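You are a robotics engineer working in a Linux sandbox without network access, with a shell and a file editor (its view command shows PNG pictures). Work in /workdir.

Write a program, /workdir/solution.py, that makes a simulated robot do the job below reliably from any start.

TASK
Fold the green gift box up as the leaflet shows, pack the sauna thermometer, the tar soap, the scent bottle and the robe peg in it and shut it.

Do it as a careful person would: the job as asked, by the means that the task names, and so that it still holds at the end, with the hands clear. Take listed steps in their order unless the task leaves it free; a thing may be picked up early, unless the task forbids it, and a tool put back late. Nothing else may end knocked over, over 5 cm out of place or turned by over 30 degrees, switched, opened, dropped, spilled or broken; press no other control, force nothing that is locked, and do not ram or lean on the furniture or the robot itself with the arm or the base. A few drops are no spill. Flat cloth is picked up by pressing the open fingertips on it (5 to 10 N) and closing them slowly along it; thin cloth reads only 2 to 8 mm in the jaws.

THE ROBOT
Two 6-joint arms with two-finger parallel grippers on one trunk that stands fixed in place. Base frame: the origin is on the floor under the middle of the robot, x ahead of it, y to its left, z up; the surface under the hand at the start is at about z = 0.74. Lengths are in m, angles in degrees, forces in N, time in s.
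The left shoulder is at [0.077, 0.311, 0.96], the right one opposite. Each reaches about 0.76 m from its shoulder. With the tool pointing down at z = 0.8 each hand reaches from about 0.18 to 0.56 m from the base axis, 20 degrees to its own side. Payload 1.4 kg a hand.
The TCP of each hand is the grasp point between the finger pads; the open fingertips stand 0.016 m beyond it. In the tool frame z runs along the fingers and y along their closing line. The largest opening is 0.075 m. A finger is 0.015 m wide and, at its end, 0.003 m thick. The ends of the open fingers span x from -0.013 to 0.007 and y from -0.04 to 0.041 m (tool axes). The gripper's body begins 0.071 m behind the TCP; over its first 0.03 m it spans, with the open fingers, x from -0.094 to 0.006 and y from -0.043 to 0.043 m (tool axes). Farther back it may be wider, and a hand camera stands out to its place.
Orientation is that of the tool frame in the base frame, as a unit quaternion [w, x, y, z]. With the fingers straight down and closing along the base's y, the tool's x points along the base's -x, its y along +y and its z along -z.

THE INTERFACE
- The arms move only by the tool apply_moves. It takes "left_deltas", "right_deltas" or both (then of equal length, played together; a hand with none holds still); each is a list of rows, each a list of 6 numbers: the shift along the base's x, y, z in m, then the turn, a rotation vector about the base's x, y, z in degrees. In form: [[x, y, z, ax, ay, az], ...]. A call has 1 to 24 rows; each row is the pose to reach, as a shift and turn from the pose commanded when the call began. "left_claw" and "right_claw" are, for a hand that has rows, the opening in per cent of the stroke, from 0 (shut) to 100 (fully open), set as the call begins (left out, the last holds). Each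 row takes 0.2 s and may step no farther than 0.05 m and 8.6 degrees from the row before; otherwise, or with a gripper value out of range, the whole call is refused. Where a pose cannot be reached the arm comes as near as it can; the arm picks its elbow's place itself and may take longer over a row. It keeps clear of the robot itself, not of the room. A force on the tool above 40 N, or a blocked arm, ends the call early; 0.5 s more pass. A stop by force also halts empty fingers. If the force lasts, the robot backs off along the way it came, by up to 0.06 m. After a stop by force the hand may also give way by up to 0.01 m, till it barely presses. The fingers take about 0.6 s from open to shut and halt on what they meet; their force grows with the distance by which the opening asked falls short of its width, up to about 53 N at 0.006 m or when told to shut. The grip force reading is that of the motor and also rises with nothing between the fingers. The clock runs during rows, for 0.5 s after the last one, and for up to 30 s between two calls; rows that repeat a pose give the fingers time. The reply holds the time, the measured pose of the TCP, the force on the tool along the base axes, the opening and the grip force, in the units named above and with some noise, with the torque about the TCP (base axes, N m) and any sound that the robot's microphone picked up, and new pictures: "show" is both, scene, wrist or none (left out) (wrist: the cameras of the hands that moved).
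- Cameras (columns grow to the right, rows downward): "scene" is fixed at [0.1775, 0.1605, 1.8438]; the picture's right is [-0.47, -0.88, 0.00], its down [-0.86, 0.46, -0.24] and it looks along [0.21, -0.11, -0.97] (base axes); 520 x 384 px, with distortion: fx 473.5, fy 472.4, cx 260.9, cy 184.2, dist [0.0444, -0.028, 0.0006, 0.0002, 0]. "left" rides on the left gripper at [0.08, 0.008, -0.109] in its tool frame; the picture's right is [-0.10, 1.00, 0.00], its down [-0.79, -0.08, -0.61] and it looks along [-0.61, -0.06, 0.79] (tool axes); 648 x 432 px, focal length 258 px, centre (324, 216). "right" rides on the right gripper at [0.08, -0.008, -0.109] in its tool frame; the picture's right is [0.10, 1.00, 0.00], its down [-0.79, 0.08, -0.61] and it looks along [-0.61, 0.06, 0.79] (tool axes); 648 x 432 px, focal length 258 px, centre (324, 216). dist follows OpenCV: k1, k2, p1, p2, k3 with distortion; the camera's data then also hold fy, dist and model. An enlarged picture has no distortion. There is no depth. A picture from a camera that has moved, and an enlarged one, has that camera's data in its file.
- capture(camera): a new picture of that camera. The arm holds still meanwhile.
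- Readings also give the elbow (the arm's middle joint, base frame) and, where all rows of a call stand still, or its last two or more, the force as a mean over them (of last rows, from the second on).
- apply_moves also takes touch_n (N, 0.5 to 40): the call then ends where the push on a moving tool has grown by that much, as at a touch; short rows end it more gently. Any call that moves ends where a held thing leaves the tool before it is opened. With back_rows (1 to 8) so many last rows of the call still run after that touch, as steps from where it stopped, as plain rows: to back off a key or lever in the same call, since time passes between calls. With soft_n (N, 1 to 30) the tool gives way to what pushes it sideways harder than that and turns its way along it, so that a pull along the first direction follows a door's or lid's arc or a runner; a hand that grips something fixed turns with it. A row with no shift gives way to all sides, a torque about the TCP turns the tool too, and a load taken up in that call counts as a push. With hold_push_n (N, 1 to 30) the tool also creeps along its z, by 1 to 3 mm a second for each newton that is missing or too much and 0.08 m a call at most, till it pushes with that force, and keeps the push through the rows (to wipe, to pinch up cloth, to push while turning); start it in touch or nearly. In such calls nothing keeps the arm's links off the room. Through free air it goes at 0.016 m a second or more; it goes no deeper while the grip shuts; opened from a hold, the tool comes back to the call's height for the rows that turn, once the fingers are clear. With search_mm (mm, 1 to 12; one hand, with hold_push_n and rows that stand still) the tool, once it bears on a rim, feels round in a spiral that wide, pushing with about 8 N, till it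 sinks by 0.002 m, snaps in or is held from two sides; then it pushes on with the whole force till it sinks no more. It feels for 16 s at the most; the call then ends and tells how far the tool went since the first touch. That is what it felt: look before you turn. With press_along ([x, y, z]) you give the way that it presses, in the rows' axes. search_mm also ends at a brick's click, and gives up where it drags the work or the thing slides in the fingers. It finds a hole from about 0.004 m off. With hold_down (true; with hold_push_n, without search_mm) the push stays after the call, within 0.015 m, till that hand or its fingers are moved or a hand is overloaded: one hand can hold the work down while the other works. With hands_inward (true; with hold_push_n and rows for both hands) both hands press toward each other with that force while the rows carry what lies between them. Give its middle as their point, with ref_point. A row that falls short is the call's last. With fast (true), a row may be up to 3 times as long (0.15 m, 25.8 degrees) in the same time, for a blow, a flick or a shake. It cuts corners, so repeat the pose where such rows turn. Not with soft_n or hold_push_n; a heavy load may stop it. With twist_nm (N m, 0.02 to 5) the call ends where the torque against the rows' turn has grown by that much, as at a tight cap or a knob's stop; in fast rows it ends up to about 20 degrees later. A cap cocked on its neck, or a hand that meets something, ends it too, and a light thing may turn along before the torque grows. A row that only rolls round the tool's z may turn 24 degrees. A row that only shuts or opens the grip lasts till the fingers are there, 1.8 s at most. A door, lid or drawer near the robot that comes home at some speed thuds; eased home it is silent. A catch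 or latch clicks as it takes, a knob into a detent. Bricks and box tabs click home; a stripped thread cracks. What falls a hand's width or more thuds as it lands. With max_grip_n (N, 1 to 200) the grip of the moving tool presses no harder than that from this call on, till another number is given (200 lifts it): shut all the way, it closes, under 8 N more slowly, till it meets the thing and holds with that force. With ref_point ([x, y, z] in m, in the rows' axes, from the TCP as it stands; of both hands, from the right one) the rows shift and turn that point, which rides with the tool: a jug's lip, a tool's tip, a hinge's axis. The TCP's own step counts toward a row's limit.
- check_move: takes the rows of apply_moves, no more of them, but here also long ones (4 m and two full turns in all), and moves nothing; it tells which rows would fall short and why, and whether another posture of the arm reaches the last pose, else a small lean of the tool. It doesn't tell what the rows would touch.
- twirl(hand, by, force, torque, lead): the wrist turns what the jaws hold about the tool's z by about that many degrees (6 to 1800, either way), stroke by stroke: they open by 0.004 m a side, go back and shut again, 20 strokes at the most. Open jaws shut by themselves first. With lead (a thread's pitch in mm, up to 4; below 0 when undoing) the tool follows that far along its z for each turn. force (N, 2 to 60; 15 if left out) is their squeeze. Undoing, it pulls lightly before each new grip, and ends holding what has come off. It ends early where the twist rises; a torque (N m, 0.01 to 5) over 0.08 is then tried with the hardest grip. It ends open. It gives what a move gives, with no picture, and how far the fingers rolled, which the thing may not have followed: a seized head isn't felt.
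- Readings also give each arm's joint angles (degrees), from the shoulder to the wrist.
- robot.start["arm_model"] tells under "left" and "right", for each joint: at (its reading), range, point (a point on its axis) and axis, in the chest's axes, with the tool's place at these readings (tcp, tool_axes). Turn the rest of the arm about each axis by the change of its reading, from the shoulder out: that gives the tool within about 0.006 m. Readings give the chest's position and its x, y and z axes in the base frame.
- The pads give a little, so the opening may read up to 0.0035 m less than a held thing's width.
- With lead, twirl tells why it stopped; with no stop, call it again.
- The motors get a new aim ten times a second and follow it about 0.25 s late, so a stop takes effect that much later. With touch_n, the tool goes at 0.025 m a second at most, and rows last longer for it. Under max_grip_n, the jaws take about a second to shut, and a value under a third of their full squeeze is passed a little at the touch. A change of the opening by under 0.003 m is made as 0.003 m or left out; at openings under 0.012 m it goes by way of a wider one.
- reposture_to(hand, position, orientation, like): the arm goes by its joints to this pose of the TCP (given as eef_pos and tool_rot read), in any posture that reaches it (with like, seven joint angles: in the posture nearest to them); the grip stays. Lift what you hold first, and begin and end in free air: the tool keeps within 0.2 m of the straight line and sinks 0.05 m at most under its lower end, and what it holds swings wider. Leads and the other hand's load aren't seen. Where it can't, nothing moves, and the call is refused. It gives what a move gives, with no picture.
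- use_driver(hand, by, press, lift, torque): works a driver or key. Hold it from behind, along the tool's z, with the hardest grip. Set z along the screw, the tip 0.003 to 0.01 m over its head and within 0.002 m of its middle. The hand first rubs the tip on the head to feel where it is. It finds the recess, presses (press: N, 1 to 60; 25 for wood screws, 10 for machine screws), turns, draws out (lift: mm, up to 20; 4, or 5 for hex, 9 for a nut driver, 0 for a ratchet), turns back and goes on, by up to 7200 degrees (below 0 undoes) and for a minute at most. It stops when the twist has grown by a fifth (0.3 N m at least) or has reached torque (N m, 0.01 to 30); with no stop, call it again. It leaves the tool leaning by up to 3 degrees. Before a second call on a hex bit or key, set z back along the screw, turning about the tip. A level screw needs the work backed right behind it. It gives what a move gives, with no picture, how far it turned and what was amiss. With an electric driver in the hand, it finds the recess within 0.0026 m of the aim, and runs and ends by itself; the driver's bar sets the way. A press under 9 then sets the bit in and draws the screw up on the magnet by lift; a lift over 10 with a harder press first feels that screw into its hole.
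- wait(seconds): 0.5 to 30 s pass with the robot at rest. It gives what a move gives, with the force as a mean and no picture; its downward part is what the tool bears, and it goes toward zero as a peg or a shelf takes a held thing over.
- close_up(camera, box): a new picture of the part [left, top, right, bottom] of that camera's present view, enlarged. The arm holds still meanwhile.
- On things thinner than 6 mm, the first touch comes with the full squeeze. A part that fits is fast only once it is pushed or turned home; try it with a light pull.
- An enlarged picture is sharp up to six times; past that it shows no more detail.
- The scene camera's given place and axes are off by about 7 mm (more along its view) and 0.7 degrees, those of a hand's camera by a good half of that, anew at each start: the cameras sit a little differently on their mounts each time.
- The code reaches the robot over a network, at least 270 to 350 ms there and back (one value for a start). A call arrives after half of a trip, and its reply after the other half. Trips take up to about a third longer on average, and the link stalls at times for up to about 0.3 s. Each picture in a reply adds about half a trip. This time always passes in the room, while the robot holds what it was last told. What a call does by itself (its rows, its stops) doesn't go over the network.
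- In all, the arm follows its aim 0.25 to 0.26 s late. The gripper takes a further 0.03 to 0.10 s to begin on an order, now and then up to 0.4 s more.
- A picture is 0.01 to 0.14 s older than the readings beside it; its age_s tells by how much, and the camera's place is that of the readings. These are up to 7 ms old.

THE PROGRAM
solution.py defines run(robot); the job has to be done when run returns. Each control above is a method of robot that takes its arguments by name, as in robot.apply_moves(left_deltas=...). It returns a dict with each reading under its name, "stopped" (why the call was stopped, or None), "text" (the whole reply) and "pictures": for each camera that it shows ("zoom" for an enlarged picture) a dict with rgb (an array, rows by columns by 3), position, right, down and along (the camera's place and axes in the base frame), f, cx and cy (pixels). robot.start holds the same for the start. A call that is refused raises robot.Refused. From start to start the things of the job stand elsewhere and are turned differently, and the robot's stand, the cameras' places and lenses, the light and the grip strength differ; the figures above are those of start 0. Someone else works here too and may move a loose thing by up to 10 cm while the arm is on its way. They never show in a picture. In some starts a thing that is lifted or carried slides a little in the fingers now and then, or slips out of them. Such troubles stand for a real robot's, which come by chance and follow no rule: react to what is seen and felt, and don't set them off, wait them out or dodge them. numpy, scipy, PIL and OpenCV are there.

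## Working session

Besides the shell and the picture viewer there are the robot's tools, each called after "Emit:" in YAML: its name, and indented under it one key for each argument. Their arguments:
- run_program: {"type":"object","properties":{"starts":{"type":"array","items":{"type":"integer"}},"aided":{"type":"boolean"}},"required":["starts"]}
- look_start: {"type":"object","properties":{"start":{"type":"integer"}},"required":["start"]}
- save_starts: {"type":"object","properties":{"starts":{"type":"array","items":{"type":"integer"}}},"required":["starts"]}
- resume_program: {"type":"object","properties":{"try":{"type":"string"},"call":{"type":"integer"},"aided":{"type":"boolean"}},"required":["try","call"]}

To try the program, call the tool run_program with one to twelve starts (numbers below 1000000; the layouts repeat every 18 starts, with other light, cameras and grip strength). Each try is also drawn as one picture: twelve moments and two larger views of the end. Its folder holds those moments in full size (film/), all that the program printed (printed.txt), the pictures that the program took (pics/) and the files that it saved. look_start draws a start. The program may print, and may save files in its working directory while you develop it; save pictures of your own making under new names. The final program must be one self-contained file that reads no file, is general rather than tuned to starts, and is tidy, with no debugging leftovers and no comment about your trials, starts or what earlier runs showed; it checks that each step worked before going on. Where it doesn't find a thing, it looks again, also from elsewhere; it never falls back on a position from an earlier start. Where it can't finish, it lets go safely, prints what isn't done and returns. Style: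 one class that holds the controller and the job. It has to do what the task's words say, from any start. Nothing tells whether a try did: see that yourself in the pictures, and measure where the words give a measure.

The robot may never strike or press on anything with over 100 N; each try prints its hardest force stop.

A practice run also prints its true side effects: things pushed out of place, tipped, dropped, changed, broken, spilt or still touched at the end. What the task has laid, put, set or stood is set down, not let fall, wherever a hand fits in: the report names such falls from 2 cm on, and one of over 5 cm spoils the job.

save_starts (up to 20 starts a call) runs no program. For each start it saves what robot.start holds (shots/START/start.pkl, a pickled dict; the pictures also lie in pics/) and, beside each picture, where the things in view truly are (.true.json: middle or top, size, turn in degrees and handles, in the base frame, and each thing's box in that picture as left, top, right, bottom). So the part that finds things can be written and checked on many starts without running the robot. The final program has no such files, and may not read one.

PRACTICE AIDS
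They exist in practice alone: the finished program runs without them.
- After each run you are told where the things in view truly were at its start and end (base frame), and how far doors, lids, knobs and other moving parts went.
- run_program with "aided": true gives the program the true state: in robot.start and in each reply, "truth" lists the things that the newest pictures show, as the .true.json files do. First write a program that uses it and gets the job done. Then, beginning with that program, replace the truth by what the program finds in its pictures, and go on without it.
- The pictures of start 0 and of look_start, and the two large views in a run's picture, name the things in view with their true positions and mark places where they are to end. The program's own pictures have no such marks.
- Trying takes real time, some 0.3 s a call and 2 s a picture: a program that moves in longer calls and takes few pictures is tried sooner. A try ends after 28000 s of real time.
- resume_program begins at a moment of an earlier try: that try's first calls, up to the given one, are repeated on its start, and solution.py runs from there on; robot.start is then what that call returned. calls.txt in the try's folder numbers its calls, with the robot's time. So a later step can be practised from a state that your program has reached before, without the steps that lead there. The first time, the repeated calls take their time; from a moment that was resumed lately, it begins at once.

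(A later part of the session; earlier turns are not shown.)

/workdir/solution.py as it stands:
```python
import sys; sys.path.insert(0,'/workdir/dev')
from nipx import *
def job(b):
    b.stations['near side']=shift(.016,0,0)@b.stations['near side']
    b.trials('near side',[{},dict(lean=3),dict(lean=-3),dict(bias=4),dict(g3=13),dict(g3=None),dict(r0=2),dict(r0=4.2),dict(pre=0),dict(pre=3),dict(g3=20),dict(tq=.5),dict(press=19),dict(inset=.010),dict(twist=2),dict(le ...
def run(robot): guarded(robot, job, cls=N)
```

```bash
cd /workdir; cat src/60_lid.py src/70_job.py src/90_run.py; cat dev/nipx.py; cat dev/har.py
```

```text
    # ------------------------------------------------------------------ the lid

    @staticmethod
    def on_lid(back, lid, along, gap):
        """A spot off the lid's outer face with the back wall and the lid at these angles, and the way in."""
        frame = panel_frames({'back wall': back, 'lid': lid})['lid']
        return apply(frame, [0, PANELS['lid'].pivot[1] + along, -gap]), frame[:3, 2]

    def at_lid(self, place, tilt, force):
        return pushing(self.over_box(place, 0, tilt, 90), self.box[:3, :3] @ force)

    def behind_lid(self, back, lid, force=2, gap=0):
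        """An aim that pushes on the lid's outer face near its end; the lower the lid, the flatter the hand."""
        tilt = np.clip(113 - back - lid, 20, 62)
        place, inward = self.on_lid(back, lid, .132, gap + .002 + .00045 * max(0, 108 - tilt - back - lid))
        return self.at_lid(place, tilt, inward * force - Z * .7 * (back > 80))

    def raise_lid(self):
        """Gives the back wall its first fold: the right hand lifts the flap while the left holds the front wall."""
        def swing(back, force=0, flap=None):
            flap = flap or np.interp(back, (0, 55), (80, 48))
            frame = panel_frames({'back wall': back, 'flap': flap})['flap']
            return self.at_lid(apply(frame, [0, PANELS['flap'].pivot[1] + .013, CARD / 2]), 90 - back - flap,
                               rotation(X * back) @ [0, force, force])

        self.place_box('lid')
        wall = self.wall_grip('front wall')
        self.approach({L: wall, R: swing(0)[0]}, {L: .028, R: .05})
        self.move({L: [wall], R: [shift(*self.box[:3, 1] * .005) @ swing(0)[0]]}, step=.02)
        self.go(L, wall, jaw=0, grip=200, hold=2)
        self.go(R, swing(0), jaw=0, hold=4)
        self.go(R, swing(3, 1.5), *(swing(back, 2) for back in (10, 20, 35, 45, 55)), step=.025, hold=3)
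        rest = swing(17, 0, 57)[0]
        self.go(R, swing(45, 1), swing(30, 0, 55), rest, step=.025)
        self.go(R, rest, jaw=.04, grip=200, hold=3)
        self.go(R, rest @ shift(0, 0, -.04), shift(*self.box[:3, :3] @ [0, .06, .06]) @ rest)
        self.go(L, wall, wall, wall, lifted(wall, .06), jaw=.0225, step=.02)
        self.angles['back wall'] = 15

    def shut_lid(self):
        """Lowers the lid with the right hand and tucks its flap behind the front wall with the left."""
        def span(lid, force=3.5, brace=0, along=.0635, tilt=None):
            place, inward = self.on_lid(90, lid, along, .001)
            tilt = tilt or np.degrees(np.arccos((.0835 - place[1]) / STROKE))
            return pushing(self.over_box(place, 0, tilt, 90) @ shift(0, -STROKE / 2, 0),
                           self.box[:3, :3] @ (inward * force - Y * brace), apply(self.box, place))

        def before(y, z):
            return self.over_box([0, y, z], 0, 50, -90)

        def tuck(lid, flap, force=0, along=.031, gap=0):
            frame = panel_frames({'back wall': 90, 'lid': lid, 'flap': flap})['flap']
            return pushing(before(*apply(frame, [0, PANELS['flap'].pivot[1] + along, -CARD / 2 - gap])[1:]),
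                           self.box[:3, :3] @ [0, force, -.2 * force])

        behind, back, lid = self.behind_lid, self.angles['back wall'], self.angles['lid']
        start = [shift(*self.box[:3, 1] * out) @ behind(back, lid, gap=.005)[0] for out in (.08, .05, 0)]
        brace = self.over_box([0, -.083, .045], 0, 40, -90) @ shift(0, -.006, 0)
        self.approach({L: brace @ shift(0, 0, -.025), R: start[0]}, {L: .012, R: 0})
        self.move({L: [brace @ shift(0, 0, -.025), brace], R: start[1:2]})
        self.go(L, pushing(brace, [0, -3, -10]), ramp=5)
        stops = ((25, 5, 1), (40, 10, 1), (55, 15, 1.5), (70, 20, 1.5), (85, 25), (90, 34), (90, 45), (90, 56))
        self.go(R, start[2], *(behind(*stop) for stop in stops if sum(stop[:2]) > min(back + lid, 130)))
        self.go(R, span(50, 2, along=.11, tilt=30), jaw=STROKE, step=.03)
        self.go(R, span(50, along=.05, tilt=30), span(52, along=.05, tilt=40), span(54), step=.01)
        self.go(L, brace, brace @ shift(0, 0, -.03), jaw=.018, ramp=5)
        self.go(L, before(-.125, .095), jaw=0)
        self.go(R, span(60), span(68), hold=1)
        self.angles.update({'back wall': 90, 'lid': 67})
        self.check_box(L, ['lid'])
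        lid = self.angles['lid']
        if abs(lid - 67) > 12:
            raise RuntimeError('the lid has not come down')
        self.loose = ['back wall', 'lid', 'flap']
        self.go(L, tuck(lid, 35, gap=.008), tuck(lid, 50, 1), step=.008)
        for stops in (((65, 3), (80, 5)), ((95, 6.5), (112, 7.5))):
            self.move({L: [tuck(lid, *stop) for stop in stops], R: [span(68, brace=force) for _, force in stops]},
                      step=.005, hold=2)
        self.move({L: [tuck(75, 110, 7.5, .027), tuck(81, 105, 7, .018)], R: [span(76, 5, 7), span(83, 6, 6)]},
                  step=.004, hold=1)
        self.move({L: [tuck(81, 100, 0, .018), before(-.1, .07), before(-.14, .1)], R: [span(84, 6)]}, ramp=4)
        self.go(R, span(88, 8), span(90, 12), hold=2, ramp=3)
        self.go(R, span(90, 0), span(80, 0), shift(*self.box[:3, :3] @ [0, .14, .1]) @ span(80, 0)[0])
        self.angles.update({'back wall': 90, 'lid': 92, 'flap': 88})

    def close_lid(self):
        def act():
            if self.angles['back wall'] + self.angles['lid'] < 12:
                return self.raise_lid()
            return self.shut_lid()

        self.loose = ['back wall', 'lid']
        self.achieve('the lid is not shut', act, lambda: self.angles['back wall'] + self.angles['lid'] > 175, tries=6)

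    # ------------------------------------------------------------------ the job

    def attempt(self, act):
        """Does something, and lets go if it goes wrong; tells whether it went well."""
        try:
            act()
            return True
        except RuntimeError as trouble:
            self.note(trouble)
            self.let_go()
            return False

    def insist(self, act):
        if not any(self.attempt(act) for _ in range(3)):
            raise Unfinished('the arms are hindered')

    def achieve(self, failure, act, done, tries=5, look=True):
        """Acts and looks again till something is done; with no failure named, the job goes on without it."""
        for _ in range(tries):
            if done():
                return
            self.attempt(act)
            if look:
                self.insist(self.observe)
        if failure and not done():
            raise Unfinished(failure)

    def note(self, trouble):
        print('Trying again:', trouble)

    def locate_blank(self):
        for further in (False, True, False):
            self.overview = self.survey(further)
            self.box = self.find_blank(self.overview)
            if self.box is not None:
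                self.leaflet = self.find_leaflet(self.overview)
                return
        raise Unfinished('the flat box is nowhere to be seen')

    def look_around(self):
        """Finds the blank, calibrates the arms on it, and maps the table."""
        self.locate_blank()
        if self.box[1, 1] > 0:
            self.leaflet = None
            self.set_up_arms(mirrored=True)
            self.let_go()
            self.locate_blank()
        chance = np.random.default_rng(0)
        for last in (False, False, True):
            self.park(L, R)
            photos = [photo for hand in SIDE for photo in self.blank_photos(hand, 10, chance)]
            agreeing = [self.calibrate(photos, most) for most in (60, 30, 8)]
            if agreeing[-1] >= 17 or last:
                break
            self.locate_blank()
        self.first_box, self.leaflet = self.box, self.find_leaflet(self.overview)
        survey, self.overview = self.overview, self.overview + photos
        self.room = self.map_table(self.overview)
        self.search(list(THINGS), survey)
        self.stations = {station: self.plan_station(station) for station in STATIONS}

    def steps(self):
        return [self.look_around, self.clear_table, self.observe,
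                partial(self.fold_edge, 'far side'), partial(self.fold_edge, 'near side'),
                partial(self.fold_ears, 'far'), partial(self.fold_ears, 'near'), self.fold_front,
                partial(self.fold_edge, 'far wing'), partial(self.fold_edge, 'near wing'), partial(self.fold_edge, 'flap'),
                partial(self.place_box, 'lid'), *(partial(self.pack, name) for name in THINGS),
                self.close_lid, partial(self.park, L, R)]

    def run(self):
        try:
            for step in self.steps():
                self.insist(step)
        except (Unfinished, self.robot.Refused) as trouble:
            self.let_go()
            print('The job is not finished:', trouble)


def run(robot):
    BoxPacker(robot).run()
from har import *
class N(Dev):
    P=dict(twist=4,r0=3,g1=7,g2=10.5,g3=16,inset=.018,press=22,close=.016); zoom=False
    def rec(self,crease,hand,o):
        arm=self.arms[hand]; T=inverse(crease.frame)@self.tip(hand); a,b=(apply(T,Y*s*crease.finger*arm.width/2)*1000 for s in (-1,1)); y=T[:3,1]*crease.finger
        o.append(f"y{heading(y):.1f} r{heading([y[0],-y[2]]):.1f} i{a[0]:.0f} o{b[0]-crease.length*1000:.0f} w{arm.width*1000:.1f} f{self.reply[arm.name+'_finger_force']:.0f}")
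        if self.zoom: self.robot.close_up(camera=arm.name,box=[234,150,414,230])
    def nip(self, name, hand, *where, inset=None, press=None, roll=-26):
        P=SimpleNamespace(**self.P); inset=inset or P.inset; press=press or P.press; r0=P.r0
        crease = self.crease(name, *where); span = inset + crease.length; opening = min(STROKE, span + .008); arm=self.arms[hand]; o=[]; rec=partial(self.rec,crease,hand,o)
        crease.twist=-np.sign(crease.lean)*P.twist
        def aim(width, roll, force=0, torque=0, up=CARD):
            return self.pad(crease, -1, -inset, up, width, roll, (0, -force), torque)
        self.approach({hand: aim(opening, -5)[0]}, {hand: opening})
        self.go(hand, aim(opening, r0-.5, up=.008), aim(opening, r0-.5), aim(opening, r0-.5, press)); rec()
        self.go(hand, aim(span + .001, r0, press), jaw=span - P.close, grip=P.g1, hold=1); rec()
        self.go(hand, aim(span, r0, press), grip=P.g2); rec()
        width = self.arms[hand].width
        self.go(hand, aim(width, r0, press), aim(width, -2, press, .2), aim(width - .001, roll / 2, press - 1, .3),
                aim(width - .003, roll, press - 5, .3), grip=P.g3, step=.03, turn=7, ramp=9); rec()
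        self.go(hand, aim(STROKE, -8, 8), aim(STROKE, -5, up=.008), aim(STROKE, -5, up=.07), jaw=STROKE, grip=200, step=.02, turn=8)
        self.angles[name] = 12; self.loose=[name]; self.observe()
        self.log('NIP',short(name),round(self.tangles()[name],1),' | '.join(o))
    @staticmethod
    def pad(crease, side, out, up, width, roll, force=(0, 0), torque=0):
        turn = rotation(Y * roll) @ rotation(Z*getattr(crease,'twist',0)) @ rotation(X * crease.lean) @ np.stack([Y * crease.finger, X * crease.finger, -Z], 1)
        spot = [out, 0, up + .007 * abs(sincos(crease.lean)[0])]
        frame = crease.frame @ pose(turn, spot) @ shift(0, -side * crease.finger * width / 2, 0)
        return pushing(frame, crease.frame[:3, ::2] @ force, apply(crease.frame, spot), -crease.frame[:3, 1] * torque)
    def variants(s,name,vs,good=9):
        base=dict(s.P)
        for v in vs:
            s.P={**base,**v}; w=list(EDGES[name].nip); w[3]=v.get('lean',w[3]); s.log('NIPV',v)
            s.place_box(EDGES[name].station); s.attempt(lambda:s.nip(name,*w))
            if s.tangles()[name]>good: break
        s.P=base
    def search(s,*a): pass
    def series(s,names=('far side','near side','far wing','near wing','flap')):
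        if s.box is None: s.look_around(); s.observe(); s.mark('go')
        for name in names:
            s.place_box(EDGES[name].station); s.nip(name,*EDGES[name].nip)
    def trial(self,name,**v):
        P=SimpleNamespace(**{**dict(twist=0,r0=3,g1=7,g2=10.5,g3=16,inset=.018,press=22,close=.016,bias=0,end=-6.5,pre=1,gap=.008,tq=.2,lean=EDGES[name].nip[3],finger=EDGES[name].nip[2],along=EDGES[name].nip[1],hand=EDGES[name].nip[0]),**v})
        hand=P.hand; arm=self.arms[hand]; self.box=self.tbox(); crease=self.crease(name,P.along,P.finger,P.lean); crease.twist=-np.sign(P.lean)*P.twist
        span=P.inset+crease.length; opening=min(STROKE,span+P.gap); press=P.press; r0=P.r0
        def aim(width, roll, force=0, torque=0, up=CARD, bias=0, out=-P.inset):
            return self.pad(crease, -1, out, up, width, roll, (-bias, -force), torque)
        if apart(self.goal(hand),aim(opening,0)[0])[0]>.05: self.approach({hand: aim(opening, -5)[0]}, {hand: opening})
        self.go(hand, aim(opening, r0-.5, up=.012),aim(opening, r0-.5, up=.008), aim(opening, r0-.5), aim(opening, r0-.5, press),jaw=opening,grip=200); a0=self.tangles()[name]
        self.go(hand, aim(span + .001, r0, press), jaw=span - P.close, grip=P.g1, hold=1)
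        if P.g2: self.go(hand, aim(span, r0, press,bias=P.bias), grip=P.g2)
        width = arm.width; f=self.reply[arm.name+'_finger_force']
        self.go(hand, *[aim(width, r0, press,bias=P.bias)]*P.pre, aim(width, -2, press, P.tq,bias=P.bias), aim(width, P.end, press, P.tq+.1,bias=P.bias), grip=P.g3, step=.03, turn=7, ramp=9)
        a=self.tangles()[name]; w2=arm.width
        self.go(hand, aim(STROKE, -5, 8), aim(STROKE, -5, up=.008), aim(STROKE, -5, up=.02), jaw=STROKE, grip=200, step=.02, turn=8)
        if self.tangles()[name]>.7:
            e=lambda **k:self.pad(crease,1,crease.length-.012,k.get('up',CARD),STROKE,8,(0,-k.get('f',0)))
            self.go(hand,e(up=.025),e(),e(f=8),e(f=8),e(),e(up=.02),step=.02)
        return f'{a:4.1f}({a0:.0f} {(width-span)*1000:+.0f} {(w2-span)*1000:+.0f} f{f:.0f})'
    def trials(s,name,vs,n=2):
        for v in vs:
            o=[]; s.box=s.tbox()
            if apart(s.box,s.stations[EDGES[name].station])[0]>.009: s.place_box(EDGES[name].station)
            for _ in range(n):
                if not s.attempt(lambda:o.append(s.trial(name,**v))): o.append('X')
            s.log('NIPT',short(name),str(v).replace("'",'').ljust(34),*o)
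"""development harness: logging, truth, checkpoints"""
import sys, pickle, time, os, traceback
sys.path.insert(0,'/workdir/dev')
from sol import *
np.set_printoptions(precision=4,suppress=True,linewidth=200,formatter={'int':str})
TN={'front wall':'front wall','wall top':'wall top','inner wall':'inner wall','back wall':'back wall','lid':'lid','lid flap':'flap'}
for a,b in (('right','near'),('left','far')):
    for k in ('side','front ear','back ear'): TN[f'{a} {k}']=f'{b} {k}'
    TN[f'{a} lid wing']=f'{b} wing'
def short(k): return 'front' if k=='front wall' else ''.join(w[0] for w in k.split()) if ' ' in k else k
class Wrap:
    def __init__(s,robot): s._r=robot; s.n=0; s.start=robot.start; s.Refused=robot.Refused; s.truth={}; s.fresh=set(); s.f=open('log.txt','w'); s.t=robot.start.get('t',0); s.note(robot.start)
    def note(s,r):
        T=r.get('truth') or []
        if T: s.fresh=set()
        for t in T: k=t['name'].replace('green gift box ',''); s.truth[k]=t; s.fresh.add(k)
        s.t=r.get('t',s.t)
    def log(s,*a): print(f'[{s.n} {s.t:.0f}s]',*a,file=s.f,flush=True)
    def __getattr__(s,k):
        f=getattr(s._r,k)
        def g(**a):
            s.n+=1; r=f(**a); s.note(r)
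            if k in('apply_moves','wait','reposture_to'):
                ex=[l for l in r['text'].split('\n') if not l.startswith(('t:','left_','right_','chest','left joints','right joints','stops so far'))]
                if ex: s.log('TEXT',ex,'rows',len(a.get('left_deltas',a.get('right_deltas',[]))),where())
            return r
        return g
def where(): return '>'.join(f'{f.name}:{f.lineno}' for f in traceback.extract_stack() if f.filename.endswith('sol.py') and f.name not in('send','move','go','run','attempt','insist'))
class Dev(BoxPacker):
    def __init__(s,robot,src=None):
        w=Wrap(robot); s.shots=[]; s.W=np.eye(4)
        if src:
            d=pickle.load(open(f'/workdir/runs/{src}.pkl','rb')); w.n=d.pop('_n'); t=d.pop('_truth'); t.update(w.truth); w.truth=t
            s.__dict__.update(d); s.robot=w
        else: super().__init__(w)
    def log(s,*a): s.robot.log(*a)
    def mark(s,tag):
        d={k:v for k,v in s.__dict__.items() if k not in('robot','shots')}; d['_n']=s.robot.n; d['_truth']=s.robot.truth
        d['reply']={k:v for k,v in s.reply.items() if k!='pictures'}
        pickle.dump(d,open(tag+'.pkl','wb')); s.log('MARK',tag)
    def tangles(s):
        o={}
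        for k,v in TN.items():
            if s.mirrored: v=v.replace('near','@').replace('far','near').replace('@','far')
            if k in s.robot.truth: o[v]=s.robot.truth[k]['now']
        return o
    def tbox(s,raw=False):
        T=s.robot.truth; b=T['green gift box']; ang={v:T[k]['now'] for k,v in TN.items() if k in T}; F=panel_frames(ang)
        P=[[0,0]];Q=[b['centre'][:2]]; B=on_table(*b['centre'][:2],b['yaw'])
        for k,v in TN.items():
            if k in s.robot.fresh and 'ear' not in k and 'wing' not in k:
                P.append(apply(F[v],PANELS[v].pivot)[:2]); Q.append(T[k]['pivot'][:2])
        if len(P)>2:
            P=np.array(P);Q=np.array(Q); p=P-P.mean(0);q=Q-Q.mean(0); a=heading([(p*q).sum(),(p[:,0]*q[:,1]-p[:,1]*q[:,0]).sum()])
            B=on_table(*(Q.mean(0)-rotation(Z*a)[:2,:2]@P.mean(0)),a)
        if s.mirrored: B=MIRROR@B@np.diag([-1.,1,1,1])
        return B if raw else s.W@B
    def tthing(s,k):
        t=s.robot.truth[k]; T=pose(rotation(Z*t['yaw']),t['centre'])
        return s.W@s.flip@T@s.flip
    def align(s): s.W=s.box@inverse(s.tbox(True)); s.log('align',s.W[:2,3]*1000,round(heading(s.W[:,0]),2))
    def photo(s,hand):
        p=super().photo(hand); aided=bool(s.robot.truth)
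        s.shots.append(dict(hand=hand,rgb=np.clip(p.rgb+.5,0,255).astype(np.uint8),posture=p.posture,where=where(),n=s.robot.n,cam=s.camera(p),box=s.box,angles=dict(s.angles),loose=list(s.loose),
            goal=s.goal(hand),tip=s.tip(hand),dq=p.posture[0]+s.arms[hand].offset-s.arms[hand].joints,lean=s.arms[hand].lean,width=s.arms[hand].width,
            **(dict(tbox=s.tbox(True),tangles=s.tangles(),truth=dict(s.robot.truth),fresh=set(s.robot.fresh)) if aided else {})))
        return p
    USE_TRUTH=False
    def state(s,a=None):
        a=a or s.tangles(); B=s.tbox()
        return f"box {B[0,3]:.3f},{B[1,3]:.3f},{heading(B[:,0])%360:.0f} "+' '.join(f'{short(k)}={v:.0f}' for k,v in a.items() if abs(v)>.5)
    def trace(s,tag):
        if s.robot.truth: s.log(tag,s.state(),'e',*[((s.tip(h)-s.goal(h))[:3,3]@s.box[:3,:3]*1000).round().astype(int) for h in (L,R)])
    watch=None
    def send(s,paths,options):
        try: super().send(paths,options)
        finally:
            if 'travel' not in where():
                w=where().split('>'); w=(['dev:0']+[x for x in w if x and not x.startswith(('go_front','step','<lambda','achieve','hold_down','lift_off'))])[-1]; extra=''
                if s.robot.truth and s.box is not None:
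                    a=s.tangles(); old=getattr(s,'was',{}); s.was=a
                    extra=' '.join(f'{short(k)}={v:.0f}' for k,v in a.items() if abs(v-old.get(k,0))>1.5 or k in (s.watch or ()))+' b'+str((inverse(s.box)@s.tbox())[:2,3].__mul__(1000).round().astype(int))
                s.log('~',w[:4]+w.split(':')[1][-2:],extra,*[f"{h[0]}{((s.tip(h)-s.goal(h))[:3,3]@s.box[:3,:3]*1000).round().astype(int)}w{s.arms[h].width*1000:.0f}" for h in paths if s.box is not None])
    def note(s,t): s.log('TROUBLE',t,'|','>'.join(f'{f.name}:{f.lineno}' for f in traceback.extract_tb(t.__traceback__)))
    def calibrate(s,photos,most):
        r=super().calibrate(photos,most); e=np.sort(s.last_errors); s.log('cal',len(e),r,e[[len(e)//2,-2,-1]].round(1))
        if s.robot.truth: s.align()
        return r
    clicks=0; loose=[]
    def measure(s,photos,names):
        before=s.box; super().measure(photos,names); aided=bool(s.robot.truth)
        if not aided:
            if names!=(): s.log('seen',f"{s.box[0,3]:.3f},{s.box[1,3]:.3f},{heading(s.box[:,0])%360:.0f}",' '.join(f'{short(k)}={v:.0f}' for k,v in s.angles.items() if k in names))
            return
        d=inverse(s.tbox())@s.box; a=s.tangles(); e=f'{d[0,3]*1000:.0f},{d[1,3]*1000:.0f},{heading(d[:,0]):.1f}'
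        if names==():
            if np.linalg.norm(d[:2,3])>.004: s.log('check err',e)
            if s.USE_TRUTH: s.box=s.tbox()
            return
        last=getattr(s,'shown',{}); s.shown=a; B=s.tbox()
        s.log(f'seen {B[0,3]:.3f},{B[1,3]:.3f},{heading(B[:,0])%360:.0f} e{e}',' '.join(f'{short(k)}={v:.0f}'+(f'({s.angles[k]-v:+.0f})' if abs(s.angles[k]-v)>2.5 else '') for k,v in a.items() if k in names and (abs(v-last.get(k,0))>2 or abs(s.angles[k]-v)>3.5)))
        if s.USE_TRUTH: s.box=s.tbox(); s.angles.update(a)
    def find_thing(s,name,photos,around=None):
        F=super().find_thing(name,photos,around); e=''
        if F is not None and name in s.robot.truth: d=inverse(s.tthing(name))@F; e=f"err {d[0,3]*1000:.0f},{d[1,3]*1000:.0f},{heading(d[:,0]):.0f} at {F[0,3]:.2f},{F[1,3]:.2f} tilt {s.robot.truth[name]['tilt']}"
        s.log('thing',name[-6:],len(photos),f'{s.last_score:.2f}',e); return F
    def play(s,last=99,first=None):
        first=getattr(s,'step',0) if first is None else first
        for i,step in enumerate(s.steps()):
            if first<=i<=last: s.step=i; s.insist(step); s.step=i+1; s.mark(f's{i}')
    def save(s):
        s.mark('end')
        for x in s.shots: x['rgb']=cv2.imencode('.png',x['rgb'])[1]
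        pickle.dump(s.shots,open('shots.pkl','wb'))
def load(run,tag='end'):
    d=pickle.load(open(f'/workdir/runs/{run}/{tag}.pkl','rb')); b=Dev.__new__(Dev); b.__dict__.update(d)
    S=pickle.load(open(f'/workdir/runs/{run}/shots.pkl','rb'))
    for x in S: x['rgb']=cv2.imdecode(x['rgb'],1).astype(np.float32)
    return b,[SimpleNamespace(**x) for x in S]
def source(robot):
    import glob,re
    t=robot.start['t']
    if t<1: return None
    for f in sorted(glob.glob('/workdir/runs/*/log.txt'))[::-1]:
        for m in list(re.finditer(r'^\[\d+ (\d+)s\] MARK (\w+)',open(f).read(),re.M))[::-1]:
            if abs(int(m[1])-t)<3:
                p=f[14:-7]+m[2]; r=pickle.load(open(f'/workdir/runs/{p}.pkl','rb'))['reply']
                if all(np.abs(np.subtract(r[k],robot.start[k])).max()<.002 for k in('left_eef_pos','right_eef_pos')): return p
    raise Exception('no checkpoint')
def guarded(robot,job,src=None,cls=Dev):
    src=src or source(robot)
    b=cls(robot,src)
    try: job(b)
    except Exception: b.log(traceback.format_exc()); print(traceback.format_exc().split('\n')[-2])
    finally: b.save()
```

```bash
cd /workdir; cat src/30_see.py
```

```text
    # ------------------------------------------------------------------ seeing the box

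    @staticmethod
    def drawn(view, angles):
        """The mask of the box's green faces in a picture; view is the box frame in the camera's frame."""
        mask, frames = np.zeros((432, 648), np.uint8), list(panel_frames(angles).values())[1:]
        for number in np.argsort([frame[2] @ [*face.mean(0), 1] for frame, (face, _) in zip(frames, POLYGONS)]):
            frame, (face, cuts) = view @ frames[number], POLYGONS[number]
            for corners, colour in ((cuts, 0), (face[None] + Z * CARD * (frame[:3, 2] @ frame[:3, 3] < 0), 1)):
                pixels = np.clip(project(apply(frame, corners)) - .5, -4000, 4000) * 8
                cv2.fillPoly(mask, pixels.astype(np.int32), colour, shift=3)
        return mask

    @staticmethod
    def rim_pixels(view, angles, numbers, points):
        """Pixels of points on numbered panels, on the faces that are turned to the camera."""
        frames = (view @ np.array(list(panel_frames(angles).values())[1:]))[numbers]
        facing = (frames[:, :3, 2] * frames[:, :3, 3]).sum(1, keepdims=True) < 0
        return project((frames[:, :3, :3] @ (points + facing * Z * CARD)[..., None])[..., 0] + frames[:, :3, 3])

    def outline(self, view, angles):
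        """The rim points that lie on the box's outline in a picture, their pixels and outward normals."""
        mask, pixels = self.drawn(view, angles), self.rim_pixels(view, angles, RIM_PANEL, RIM)
        way = self.rim_pixels(view, angles, RIM_PANEL, RIM + RIM_WAY * .001) - pixels
        normals = way[:, ::-1] * [1, -1] / (np.linalg.norm(way, axis=1, keepdims=True) + 1e-9)
        steps = np.array([2.5, 4, 6])[:, None] * normals[:, None]
        ahead, behind = (~sample(mask, pixels[:, None] + sign * steps).any(1) for sign in (1, -1))
        normals[behind] *= -1
        keep = (ahead != behind) & in_picture(pixels) & (np.linalg.norm(way, axis=1) > .15)
        return RIM_PANEL[keep], RIM[keep], pixels[keep], normals[keep]

    @staticmethod
    def edge_strengths(photo, pixels, normals, steps):
        """How sharply green card gives way to table at each step along the normals."""
        if not hasattr(photo, 'green'):
            photo.green = cv2.GaussianBlur(greenness(photo.rgb), (0, 0), .7)
            photo.red = cv2.GaussianBlur(photo.rgb[..., 0] - photo.rgb[..., 1], (0, 0), .6)
        spots = pixels[:, None] + normals[:, None] * steps[:, None]
        out = normals[:, None]
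        rise = sample(photo.red, spots + out) - sample(photo.red, spots - out)
        card = sample(photo.green, spots - 3 * out) > .06
        table = sample(photo.green, spots + 3 * out) < -.02
        return rise * (card & table & in_picture(spots + 3 * out, 1))

    def fit(self, photos, scene, spread, most):
        """Fits the box's outline to photos.

        scene maps the unknowns, which are zero to within spread, to the box frame in each camera's frame
        and to the creases' angles. The outline may be off by most pixels. Gives the unknowns, their
        covariance and the number of points that fit.
        """
        values = np.zeros(len(spread))
        for reach in (reach for reach in (60, 45, 30, 20, 12, 8, 5, 3, 3) if reach <= most):
            views, angles = scene(values)
            matches = []
            for photo, view in zip(photos, views):
                numbers, points, pixels, normals = self.outline(view, angles)
                steps = np.arange(-reach, reach + .1, .5)
                strength = (self.edge_strengths(photo, pixels, normals, steps) if len(points)
                            else np.zeros((0, len(steps))))
                best = np.clip(strength.argmax(1), 1, len(steps) - 2)
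                low, peak, high = (strength[np.arange(len(best)), best + index] for index in (-1, 0, 1))
                offset = steps[best] + np.clip((low - high) / np.minimum(low - 2 * peak + high, -1e-6), -1, 1) / 4
                matches.append([part[peak > 8] for part in (numbers, points, pixels + normals * offset[:, None],
                                                            normals)])

            def misses(guess):
                views, angles = scene(guess)
                return np.concatenate([((target - self.rim_pixels(view, angles, numbers, points)) * normals).sum(1)
                                       for view, (numbers, points, target, normals) in zip(views, matches)])

            miss = misses(values)
            slopes = np.array([(miss - misses(values + step)) * 100 for step in np.diag(spread) / 100]).T
            for _ in range(4):
                weight = 1 / (1 + (miss / max(.6, reach / 5)) ** 2)
                normal = slopes.T @ (slopes * weight[:, None]) + np.eye(len(spread))
                values = values + spread * np.linalg.solve(normal, slopes.T @ (weight * miss) - values / spread)
                miss = misses(values)
        return values, np.linalg.inv(normal) * np.outer(spread, spread), int((np.abs(miss) < 1).sum())

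    def fit_blank(self, photo, box, most=60):
        """Finds the flat blank in the camera's own frame; gives the number of points that fit."""
        guess = inverse(self.camera(photo)) @ box

        def scene(values):
            return [pose(rotation(values[3:]), values[:3]) @ guess], {}

        values, photo.doubt, count = self.fit([photo], scene, np.repeat([.02, 6], 3), most)
        photo.view = scene(values)[0][0]
        return count

    def from_above(self, photo, image, height=0):
        """An image of a photo's size laid out on the table, and which cells it shows."""
        points = apply(inverse(self.camera(photo)), GRID + Z * height)
        pixels = np.clip(project(points), -99, 999)
        free = sample(self.unhidden(photo), pixels) > 0
        return sample(image, pixels), in_picture(pixels) & free & (points[..., 2] > .05)

    def unhidden(self, photo):
        """The mask of the pixels that the hand's own gripper leaves free."""
        if not hasattr(photo, 'free'):
            photo.free = np.ones((432, 648), np.uint8)
            photo.free[305:, 185:490] = 0
            for side in (-1, 1):
                finger = [(x, side * (photo.width / 2 + y), TIP[2, 3] - depth)
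                          for depth, thick in ((-.003, .006), (.03, .014), (.05, .024), (.075, .03))
                          for x in (.009, -.009 - 1.2 * depth) for y in (-.003, thick)]
                corners = project(apply(inverse(self.arms[photo.hand].mount), finger))
                cv2.fillConvexPoly(photo.free, cv2.convexHull(corners.astype(np.int32)), 0)
        return photo.free

    def share(self, photos, colour, height=0):
        """For each cell, in what share of the photos it shows a colour, and in how many it is seen."""
        votes = views = 0
        for photo in photos:
            green, warm = greenness(photo.rgb), warmth(photo.rgb)
            shows = {'green': green > .08, 'white': (np.abs(green) < .08) & (warm < .075),
                     'table': (green < -.015) & (green > -.13) & (warm > .085)}[colour]
            shows, seen = self.from_above(photo, shows.astype(np.float32), height)
            votes, views = votes + shows * seen, views + seen
        return (votes / (views + .5)).astype(np.float32), views

    def find_leaflet(self, photos):
        """The leaflet's frame, or None."""
        rows = [(self.share(photos, colour, apply(LEAFLET_LEAN, [0, 0, up])[2])[0],
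                 apply(LEAFLET_LEAN, [[0, y, up] for y in places]) + X * ahead)
                for (ahead, up), colour, places in LEAFLET_ROWS]
        found, best = None, .4 * sum(len(points) for _, points in rows)
        for yaw in np.arange(-90, 91, 1.5):
            score = 0
            for image, points in rows:
                for down, right in apply(pose(rotation(Z * yaw)), points)[:, :2] / CELL:
                    score = score + cv2.warpAffine(image, np.array([[1, 0, -right], [0, 1, -down]]), (400, 250))
            if score.max() > best:
                found, best = on_table(*GRID.reshape(-1, 3)[score.argmax(), :2], yaw) @ LEAFLET_LEAN, score.max()
        return found

    def map_table(self, photos):
        """For each cell, how far it is from anything that is neither table nor the blank."""
        share, views = self.share(photos, 'table')
        blank = cv2.dilate(self.footprint(self.first_box, {}), np.ones((7, 7)))
        table = ndimage.binary_closing((share * (views + .5) > .6) | (blank > 0), iterations=2)
        labels = ndimage.label(ndimage.binary_opening(table, iterations=3))[0]
        table = labels == labels[cells(self.first_box[:3, 3])]
        if self.leaflet is not None:
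            behind = apply(LEAFLET_LEAN @ inverse(self.leaflet), GRID)
            table &= (behind[..., 0] < 0) | (np.abs(behind[..., 1]) > LEAFLET[1, 1])
        return ndimage.distance_transform_edt(np.pad(ndimage.binary_fill_holes(table), 1))[1:-1, 1:-1] * CELL

    @staticmethod
    def footprint(box, angles, names=PANELS):
        """The cells of the table that these panels cover."""
        mask = np.zeros(GRID.shape[:2], np.uint8)
        frames = panel_frames(angles)
        for name in names:
            corners = apply(box @ frames[name], np.pad(PANELS[name].outline, ((0, 0), (0, 1))))
            cv2.fillPoly(mask, [np.round((corners - GRID[0, 0])[:, 1::-1] / CELL).astype(np.int32)], 1)
        return mask

    def survey(self, further=False):
        """Photos of the whole table from both hands; further ones are taken from elsewhere."""
        stops = (((.2, .5, 70, 0), (.14, .54, 115, 0), (.45, .52, 20, 25), (.42, .3, -10, 30), (.34, .14, -50, 10))
                 if further else ((.27, .2, 0, 0), (.36, .2, 0, 22), (.38, .45, 10, 16), (.26, .47, 60, 0)))
        photos = []
        for x, y, yaw, tilt in stops:
            goals = {hand: tool([x, y * side, TABLE + .26], yaw * side, tilt, yaw * side) for hand, side in SIDE.items()}
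            goals = {hand: goal if self.reaches(hand, goal) else self.rest(hand) for hand, goal in goals.items()}
            self.travel(goals, {L: 0, R: 0}, hold=2)
            photos += [self.photo(L), self.photo(R)]
        return photos

    def find_blank(self, photos):
        """The flat blank's pose, or None."""
        evidence = np.sign(self.share(photos, 'green')[0] - self.share(photos, 'table')[0])
        scores = []
        for yaw in range(0, 360, 4):
            mask = self.footprint(on_table(*GRID[125, 200, :2], yaw), {})[35:216, 110:291]
            score = cv2.filter2D(evidence, -1, 2. * mask - cv2.dilate(mask, np.ones((9, 9))))
            scores.append((score.max() / mask.sum(), yaw, GRID.reshape(-1, 3)[score.argmax()]))
        best = max(scores, key=lambda entry: entry[0])
        other = max((entry for entry in scores if abs((entry[1] - best[1]) % 360 - 180) < 30),
                    key=lambda entry: entry[0])
        found, most = None, 150
        for _, yaw, place in (best, other):
            counts = [self.fit_blank(photo, on_table(*place[:2], yaw)) for photo in photos[:4]]
            if sum(counts) > most:
                most, photo = sum(counts), photos[np.argmax(counts)]
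                box = self.camera(photo) @ photo.view
                found = on_table(*box[:2, 3], heading(box[:, 0]))
        return found

    # ------------------------------------------------------------------ calibration

    def sight_fingertips(self, hand):
        """Notes the directions in which the hand's camera sees its open fingertips."""
        arm = self.arms[hand]
        picture = self.robot.close_up(camera=arm.name, box=[216, 130, 432, 274])['pictures']['zoom']
        image = cv2.GaussianBlur(self.straightened(hand, picture), (0, 0), .75)
        centre = np.array([image.shape[1] - picture['cx'] if self.mirrored else picture['cx'], picture['cy']])
        zoom = picture['f'] / FOCAL
        arm.apexes = np.array([(APEX + Y * arm.width / 2) * [1, side, 1] for side in (-1, 1)])
        arm.sights = []
        for column, row in centre + (project(apply(inverse(arm.mount), arm.apexes)) - CENTRE) * zoom:
            left, top = int(max(0, column - 24 * zoom)), int(max(0, row - 24 * zoom))
            window = image[top:int(row + 34 * zoom), left:int(column + 24 * zoom)]
            grey = (np.abs(greenness(window)) < .09) & (window[..., 1] < 1.45 * arm.white[1] + 12)
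            labels = ndimage.label(ndimage.binary_opening(grey, np.ones((3, 3))))[0]
            rows, columns = np.nonzero(labels == np.bincount(labels[-1], labels[-1] > 0).argmax())
            apex = [left + columns[rows < rows.min() + 2.5 * zoom].mean() + .5, top + rows.min()]
            arm.sights.append((apex - centre) / zoom + CENTRE)

    def blank_photos(self, hand, count, chance):
        """Photos of the flat blank from varied postures of one arm."""
        photos, side = [], SIDE[hand]
        spots = (tool(apply(self.box, [0, y, .07]), -60 * side, tilt, -60 * side)
                 for tilt in (0, 20, 40) for y in (.07, .15, 0, .22, -.05, .28))
        self.travel({hand: next((spot for spot in spots if self.reaches(hand, spot, .03)), self.rest(hand))},
                    {hand: STROKE}, hold=2)
        self.sight_fingertips(hand)
        for _ in range(3000):
            place = apply(self.box, chance.uniform([-.13, -.12, .07], [.13, .22, .13]))
            goal = tool(place, chance.uniform(-135, 45) * side, chance.uniform(0, 35), chance.uniform(0, 360))
            if place[1] * side < -.12 or not self.reaches(hand, goal, .035):
                continue
            view = inverse(goal @ inverse(TIP) @ self.arms[hand].mount) @ self.box
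            pixels = self.outline(view, {})[2]
            if (pixels[:, 1] < 230).sum() < 170:
                continue
            if self.attempt(partial(self.travel, {hand: goal}, {hand: 0}, hold=2)):
                photos.append(self.photo(hand))
            if len(photos) == count:
                break
        self.park(hand)
        return photos

    def calibrate(self, photos, most):
        """Finds the joints' offsets, the cameras' mounts, the arms' bases and the blank's pose.

        Gives how many of the photos then agree.
        """
        box = self.box
        photos = [photo for photo in photos if self.fit_blank(photo, box, most) > 80]
        spread = np.r_[np.tile(np.repeat([2.5, .0045, .45, .005], [6, 3, 3, 3]), 2), .05, .05, 10]
        least = np.diag(np.repeat([.0005, .09], 3) ** 2)
        whiten = [np.linalg.inv(np.linalg.cholesky(.3 * photo.doubt + least)) for photo in photos]

        def misses(scaled):
            values = scaled * spread
            self.box = box @ pose(rotation(Z * values[32]), (*values[30:32], 0))
            parts = [scaled]
            for hand, own in ((L, values[:15]), (R, values[15:30])):
                arm = self.arms[hand]
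                arm.joints = arm.joints + own[:6] - arm.offset
                arm.offset, arm.base = own[:6], shift(*own[12:])
                arm.mount = MOUNT[hand] @ pose(rotation(own[9:12]), own[6:9])
                parts.append((project(apply(inverse(arm.mount), arm.apexes)) - arm.sights).ravel() / .26)
            for photo, weights in zip(photos, whiten):
                error = photo.view @ inverse(self.box) @ self.camera(photo)
                parts.append(weights @ np.r_[error[:3, 3], rotvec(error)])
            return np.concatenate(parts)

        def slopes(scaled):
            return np.array([misses(scaled + step) - misses(scaled - step) for step in np.eye(33) * .01]).T / .02

        best = least_squares(misses, np.zeros(33), slopes, loss='soft_l1', max_nfev=40)
        self.last_errors = np.abs(misses(best.x)[41:]).reshape(-1, 6).max(1)
        return (self.last_errors < 10).sum()

    # ------------------------------------------------------------------ following the box

    def evidence(self, photo):
        """For each pixel, from 1 for green card to -1 for anything else; grippers count as 0."""
        green = greenness(photo.rgb)
        gripper = (np.abs(green) < .05) & (warmth(photo.rgb) < .04) & (photo.rgb[..., 1] < 1.6 * self.arms[photo.hand].white[1])
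        green = np.clip((green - .04) / .06, -1, 1)
        return (green + cv2.dilate(green, cv2.getStructuringElement(cv2.MORPH_CROSS, (3, 3)))) / 2 * self.unhidden(photo) * ~gripper

    def measure(self, photos, names):
        """Notes the box's pose and the angles of the named creases."""
        views = [inverse(self.camera(photo)) @ self.box for photo in photos]
        evidence = list(map(self.evidence, photos))
        first, ways = np.array([0., 0, 0] + [self.angles[name] for name in names]), np.eye(3 + len(names))
        trades = [ways[3 + names.index(PANELS[name].parent)] - 1.3 * way for name, way in zip(names, ways[3:])
                  if PANELS[name].parent in names and 'ear' not in name]

        def state(values):
            move = pose(rotation(Z * values[2] / 2.5), (*values[:2] / 1000, 0))
            return move, {**self.angles, **dict(zip(names, values[3:]))}

        def cover(values):
            move, angles = state(values)
            return (sum(image[self.drawn(view @ move, angles) > 0].sum() for view, image in zip(views, evidence))
                    - 15 * np.sqrt(np.abs(values - first)).sum())

        def climb(values, steps, ways):
            best = cover(values)
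            for step, way, sign in product(steps, ways, (1, -1)):
                while (better := cover(values + sign * step * way)) > best:
                    values, best = values + sign * step * way, better
            return values

        def scene(changes):
            move, angles = state(values + changes[:len(values)])
            slips = changes[len(values):].reshape(-1, 6)
            return [pose(rotation(slip[3:]), slip[:3]) @ view @ move for slip, view in zip(slips, views)], angles

        values = first
        for _ in range(2):
            values = climb(values, (24, 12, 6, 3), ways[:3])
            for group in (*CHAINS, *([name] for name in names)):
                chosen = np.isin(['x', 'y', 'yaw', *names], group)
                angles = range(-48 * (group[0] in EARS), 126, 6) if chosen.sum() == len(group) else ()
                values = max([values] + [np.where(chosen, angle, values) for angle in angles], key=cover)
            values = climb(values, (8, 4, 2), [*ways, *trades])
        spread = np.r_[np.full(len(values), 4.), np.tile(np.repeat([.0007, .15], 3), len(photos))]
        move, self.angles = state(values + self.fit(photos, scene, spread, 8)[0][:len(values)])
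        self.box = self.box @ move

    def check_box(self, hand, names=()):
        """Makes sure that the box still lies where it was last seen, and notes the named creases' angles."""
        before = self.box
        self.measure([self.photo(hand)], names)
        seen, self.box = self.box, before
        if apart(before, seen)[0] > .015:
            raise RuntimeError('the box is not where it was')

    def observe(self):
        """Looks at the box with both hands and notes its pose and its creases' angles."""
        goals, upright, raised = {}, self.angles['front wall'] > 70, 'lid' in self.loose
        ears = any(name in EARS for name in self.loose)
        for hand, y in ((L, -.04 if upright and not raised else -.12), (R, .34 if raised else .22 if ears else .26)):
            views = (self.over_box([0, y + out * SIDE[hand], up], -yaw * SIDE[hand])
                     for out in (0, .04, -.04) for up in (.17, .14) for yaw in (80, 50))
            goals[hand] = next((view for view in views if self.reaches(hand, view, .02)), self.rest(hand))
        self.travel(goals, dict.fromkeys(SIDE, 0 if ears else STROKE), hold=2)
        self.measure([self.photo(L), self.photo(R)], self.loose)
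```

```bash
cd /workdir; cat dev/ed.py; cat tools/smk; cat dev/smoke.py 2>/dev/null | head -60; cat tools/sm; cat tools/lg; cat tools/wl; cat dev/mk.py
```

```text
import re
def sub(f,a,b,n=1):
    s=open('/workdir/src/'+f).read(); assert s.count(a)>=1,(f,a[:60]); open('/workdir/src/'+f,'w').write(s.replace(a,b) if n==0 else s.replace(a,b,n))
def method(f,name,new):
    s=open('/workdir/src/'+f).read()
    m=re.search(r'^(    @\w+\n)?    def '+name+r'\(.*?(?=^\n    (@|def |# ---)|\Z)',s,re.S|re.M); assert m,name
    new=new.strip('\n')+'\n' if new.strip() else ''
    rest=s[m.end():]
    if not new and rest.startswith('\n'): rest=rest[1:]
    open('/workdir/src/'+f,'w').write(s[:m.start()]+new+rest)
#!/bin/bash
cd /workdir; printf '%s\n' "$@" | xargs -P2 -I{} sh -c 'tools/py dev/smk.py {} > /tmp/smk_{} 2>&1'; for r in "$@"; do sed 's/np.float64//g; s/[()]//g' /tmp/smk_$r | grep -v '^  File\|^    ' | uniq | cut -c1-260; done
#!/bin/bash
# sm [run prefix] : one-glance summary
r=${1:-$(ls /workdir/runs | tail -1 | cut -c1-3)}
for d in /workdir/runs/${r}*; do echo "== $(basename $d) $(grep MARK $d/log.txt | sed 's/\[\([0-9]*\) .*MARK \(.*\)/\2@\1/' | tr '\n' ' ')"; grep "TROUBLE\|Unfinished\|Error\|thud\|crack" $d/log.txt | grep -v "^  " | sed 's/achieve:[0-9]*>//g; s/attempt:[0-9]*>//g; s/<lambda>:[0-9]*>//g; s/>go:[0-9]*//; s/>move:[0-9]*>send:[0-9]*//; s/; the commanded pose is now the measured one//' | cut -c1-${W:-170} | head -${N:-8}; done
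#!/bin/bash
# lg [run prefix] : compact logs of the last run
r=${1:-$(ls /workdir/runs | tail -1 | cut -c1-3)}
for d in /workdir/runs/${r}*; do echo "== $(basename $d)"; grep -v "^  \|Traceback\|^$\| align \|MARK\|${T:-\] ~ }" $d/log.txt | sed 's/array//g; s/achieve:[0-9]*>//g; s/<lambda>:[0-9]*>//g; s/>go:[0-9]*//; s/>move:[0-9]*>send:[0-9]*//; s/out of reach, approached as far as the arm can: //' | grep -v "${V:-ZZZZ}" | cut -c1-${W:-200} | tail -${N:-70}; grep MARK $d/log.txt | sed 's/\[\([0-9]*\) .*MARK \(.*\)/\2@\1/' | tr '\n' ' '; echo; done
#!/bin/bash
# wl run from to : watch lines between two call numbers
awk -v a=$2 -v b=$3 '{n=substr($1,2)+0} n>=a && n<=b' /workdir/runs/$1/log.txt | sed 's/ [0-9]*s\] ~//; s/^\[//; s/achieve:[0-9]*>//g; s/  */ /g' | cut -c1-${W:-170}
"""mk.py [final]: joins src/*.py into dev/sol.py (and solution.py if final)"""
import glob,sys
s=''.join(open(f).read() for f in sorted(glob.glob('/workdir/src/*.py')))
open('/workdir/dev/sol.py','w').write(s)
if len(sys.argv)>1: open('/workdir/solution.py','w').write(s)
```

```bash
cd /workdir; cat dev/smk.py; cat dev/gaps.py | head -60; cat tools/py
```

```text
import sys,time; sys.path.insert(0,'/workdir/dev')
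from keys import *
for run in sys.argv[1:]: smoke(run,'s2',.008)
import sys; sys.path.insert(0,'/workdir/dev')
from har import *
def cmdq(b,h,q,w):
    t,sag=b.loads(h,q,w); return q-b.arms[h].offset+t*(MOTOR_GIVE+GEAR_GIVE)-sag
def gap(b,ql,qr):
    A,B=b.body(L,ql),b.body(R,qr)
    d=np.linalg.norm(A[:,None,:3]-B[:,:3],axis=2)-A[:,None,3]-B[:,3]; i,j=np.unravel_index(d.argmin(),d.shape); return d.min(),i,j
class Dry(Dev):
    """runs actions without the robot, noting the least gaps"""
    def log(s,*a): pass
    def send(s,paths,options):
        for pts in zip(*paths.values()):
            for h,(q,w) in zip(paths,pts): s.arms[h].joints=q; s.arms[h].wrench=w
            real={h:a.joints for h,a in s.arms.items()}; cmd={h:cmdq(s,h,a.joints,a.wrench) for h,a in s.arms.items()}
            s.rows.append((real,cmd,where()))
        for h,a in s.arms.items():
            if a.name+'_claw' in options: a.width=max(s.held,options[a.name+'_claw']/100*STROKE)
    def tip(s,h): return s.goal(h)
    def wait(s,t): pass
    def check_box(s,*h): pass
    def look_at(s,*a): pass
    def anchor(s,h): pass
    def note(s,t): print('  TROUBLE',t,'>'.join(f'{f.name}:{f.lineno}' for f in traceback.extract_tb(t.__traceback__)))
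    def approach(s,*a,**k): BoxPacker.approach(s,*a,**k)
    def carry(s,name,hand,*a):
        s.held=THINGS[name].width; BoxPacker.carry(s,name,hand,*a); s.held=0
    held=0
    def trace(s,t): pass
    def measure(s,*p): pass
    def photo(s,h): pass
    def report(s,by=lambda w:w.split('>')[0]):
        o={}
        for real,cmd,w in s.rows:
            v=[gap(s,real[L],real[R])[0],gap(s,cmd[L],cmd[R])[0],*(s.clearance(h,real[h]) for h in (L,R)),*(s.clearance(h,cmd[h]) for h in (L,R))]
            o[by(w)]=np.minimum(o.get(by(w),9),v)
        return o
def dry(run,tag):
    b=Dry.__new__(Dry); b.__dict__.update(pickle.load(open(f'/workdir/runs/{run}/{tag}.pkl','rb'))); b.rows=[]; b.reply['text']=''; return b
def box_points(angles,skip=()):
    F=panel_frames(angles); P=[]
    for n,(k,p) in enumerate(PANELS.items()):
        if k in skip: continue
        q=apply(F[k],RIM[RIM_PANEL==n]+Z*CARD/2); P.append(q[q[:,2]>.008])
    return np.vstack(P)
def shut_spheres(width):
    S=SPHERES.copy(); n=np.sum(S[:,2]>-.07); S[:n,1]-=np.sign(S[:n,1])*(.075-width)/2; return S
def box_gap(b,T,P,width=0):
    S=shut_spheres(width); c=apply(inverse(b.box)@T,S[:,:3])
    return (np.linalg.norm(c[:,None]-P,axis=2)-S[:,3:]).min() if len(P) else 1
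def holder_search(b,name,station,angles,xs,ys,top=8,force=None):
    rec=EDGES[name]; h=rec.sweep[0]; o=OTHER[h]; b.box=b.stations[station]; b.angles.update(angles); b.angles[name]=13; b.rows=[]
    b.sweep(name,160); rows=[r for r in b.rows if r[2].count('>')==1 and 'step' in r[2]]
    rows=[rows[i] for i in np.linspace(0,len(rows)-1,14).astype(int)]
    bodies=[(b.body(h,r[0][h]),b.body(h,r[1][h]),np.abs(r[1][o]-r[0][o]).max()) for r in rows]; mx=max(x[2] for x in bodies)
    P=box_points(b.angles,(name,)); out=[]
    cands=[(rec.spot,rec.hold)]+[((x,y),(yaw,tilt,yaw+tw)) for x in xs for y in ys for yaw in range(-75,136,15) for tilt in (15,27,38) for tw in (-90,-45,0,45,90,135,180,225)]
    for k,(spot,hold) in enumerate(cands):
        if o==L: pass
        T=tool(apply(b.box,[*spot,CARD]),*hold); bg=box_gap(b,T,P)
        if k and bg<.006: continue
#!/bin/bash
PYTHONPATH=/workdir/dev:/workdir/tools:$PYTHONPATH python3 "$@" 2>&1 | sed 's/np.float64//g; s/np.int64//g; s/np.float32//g; s/array//g'
```

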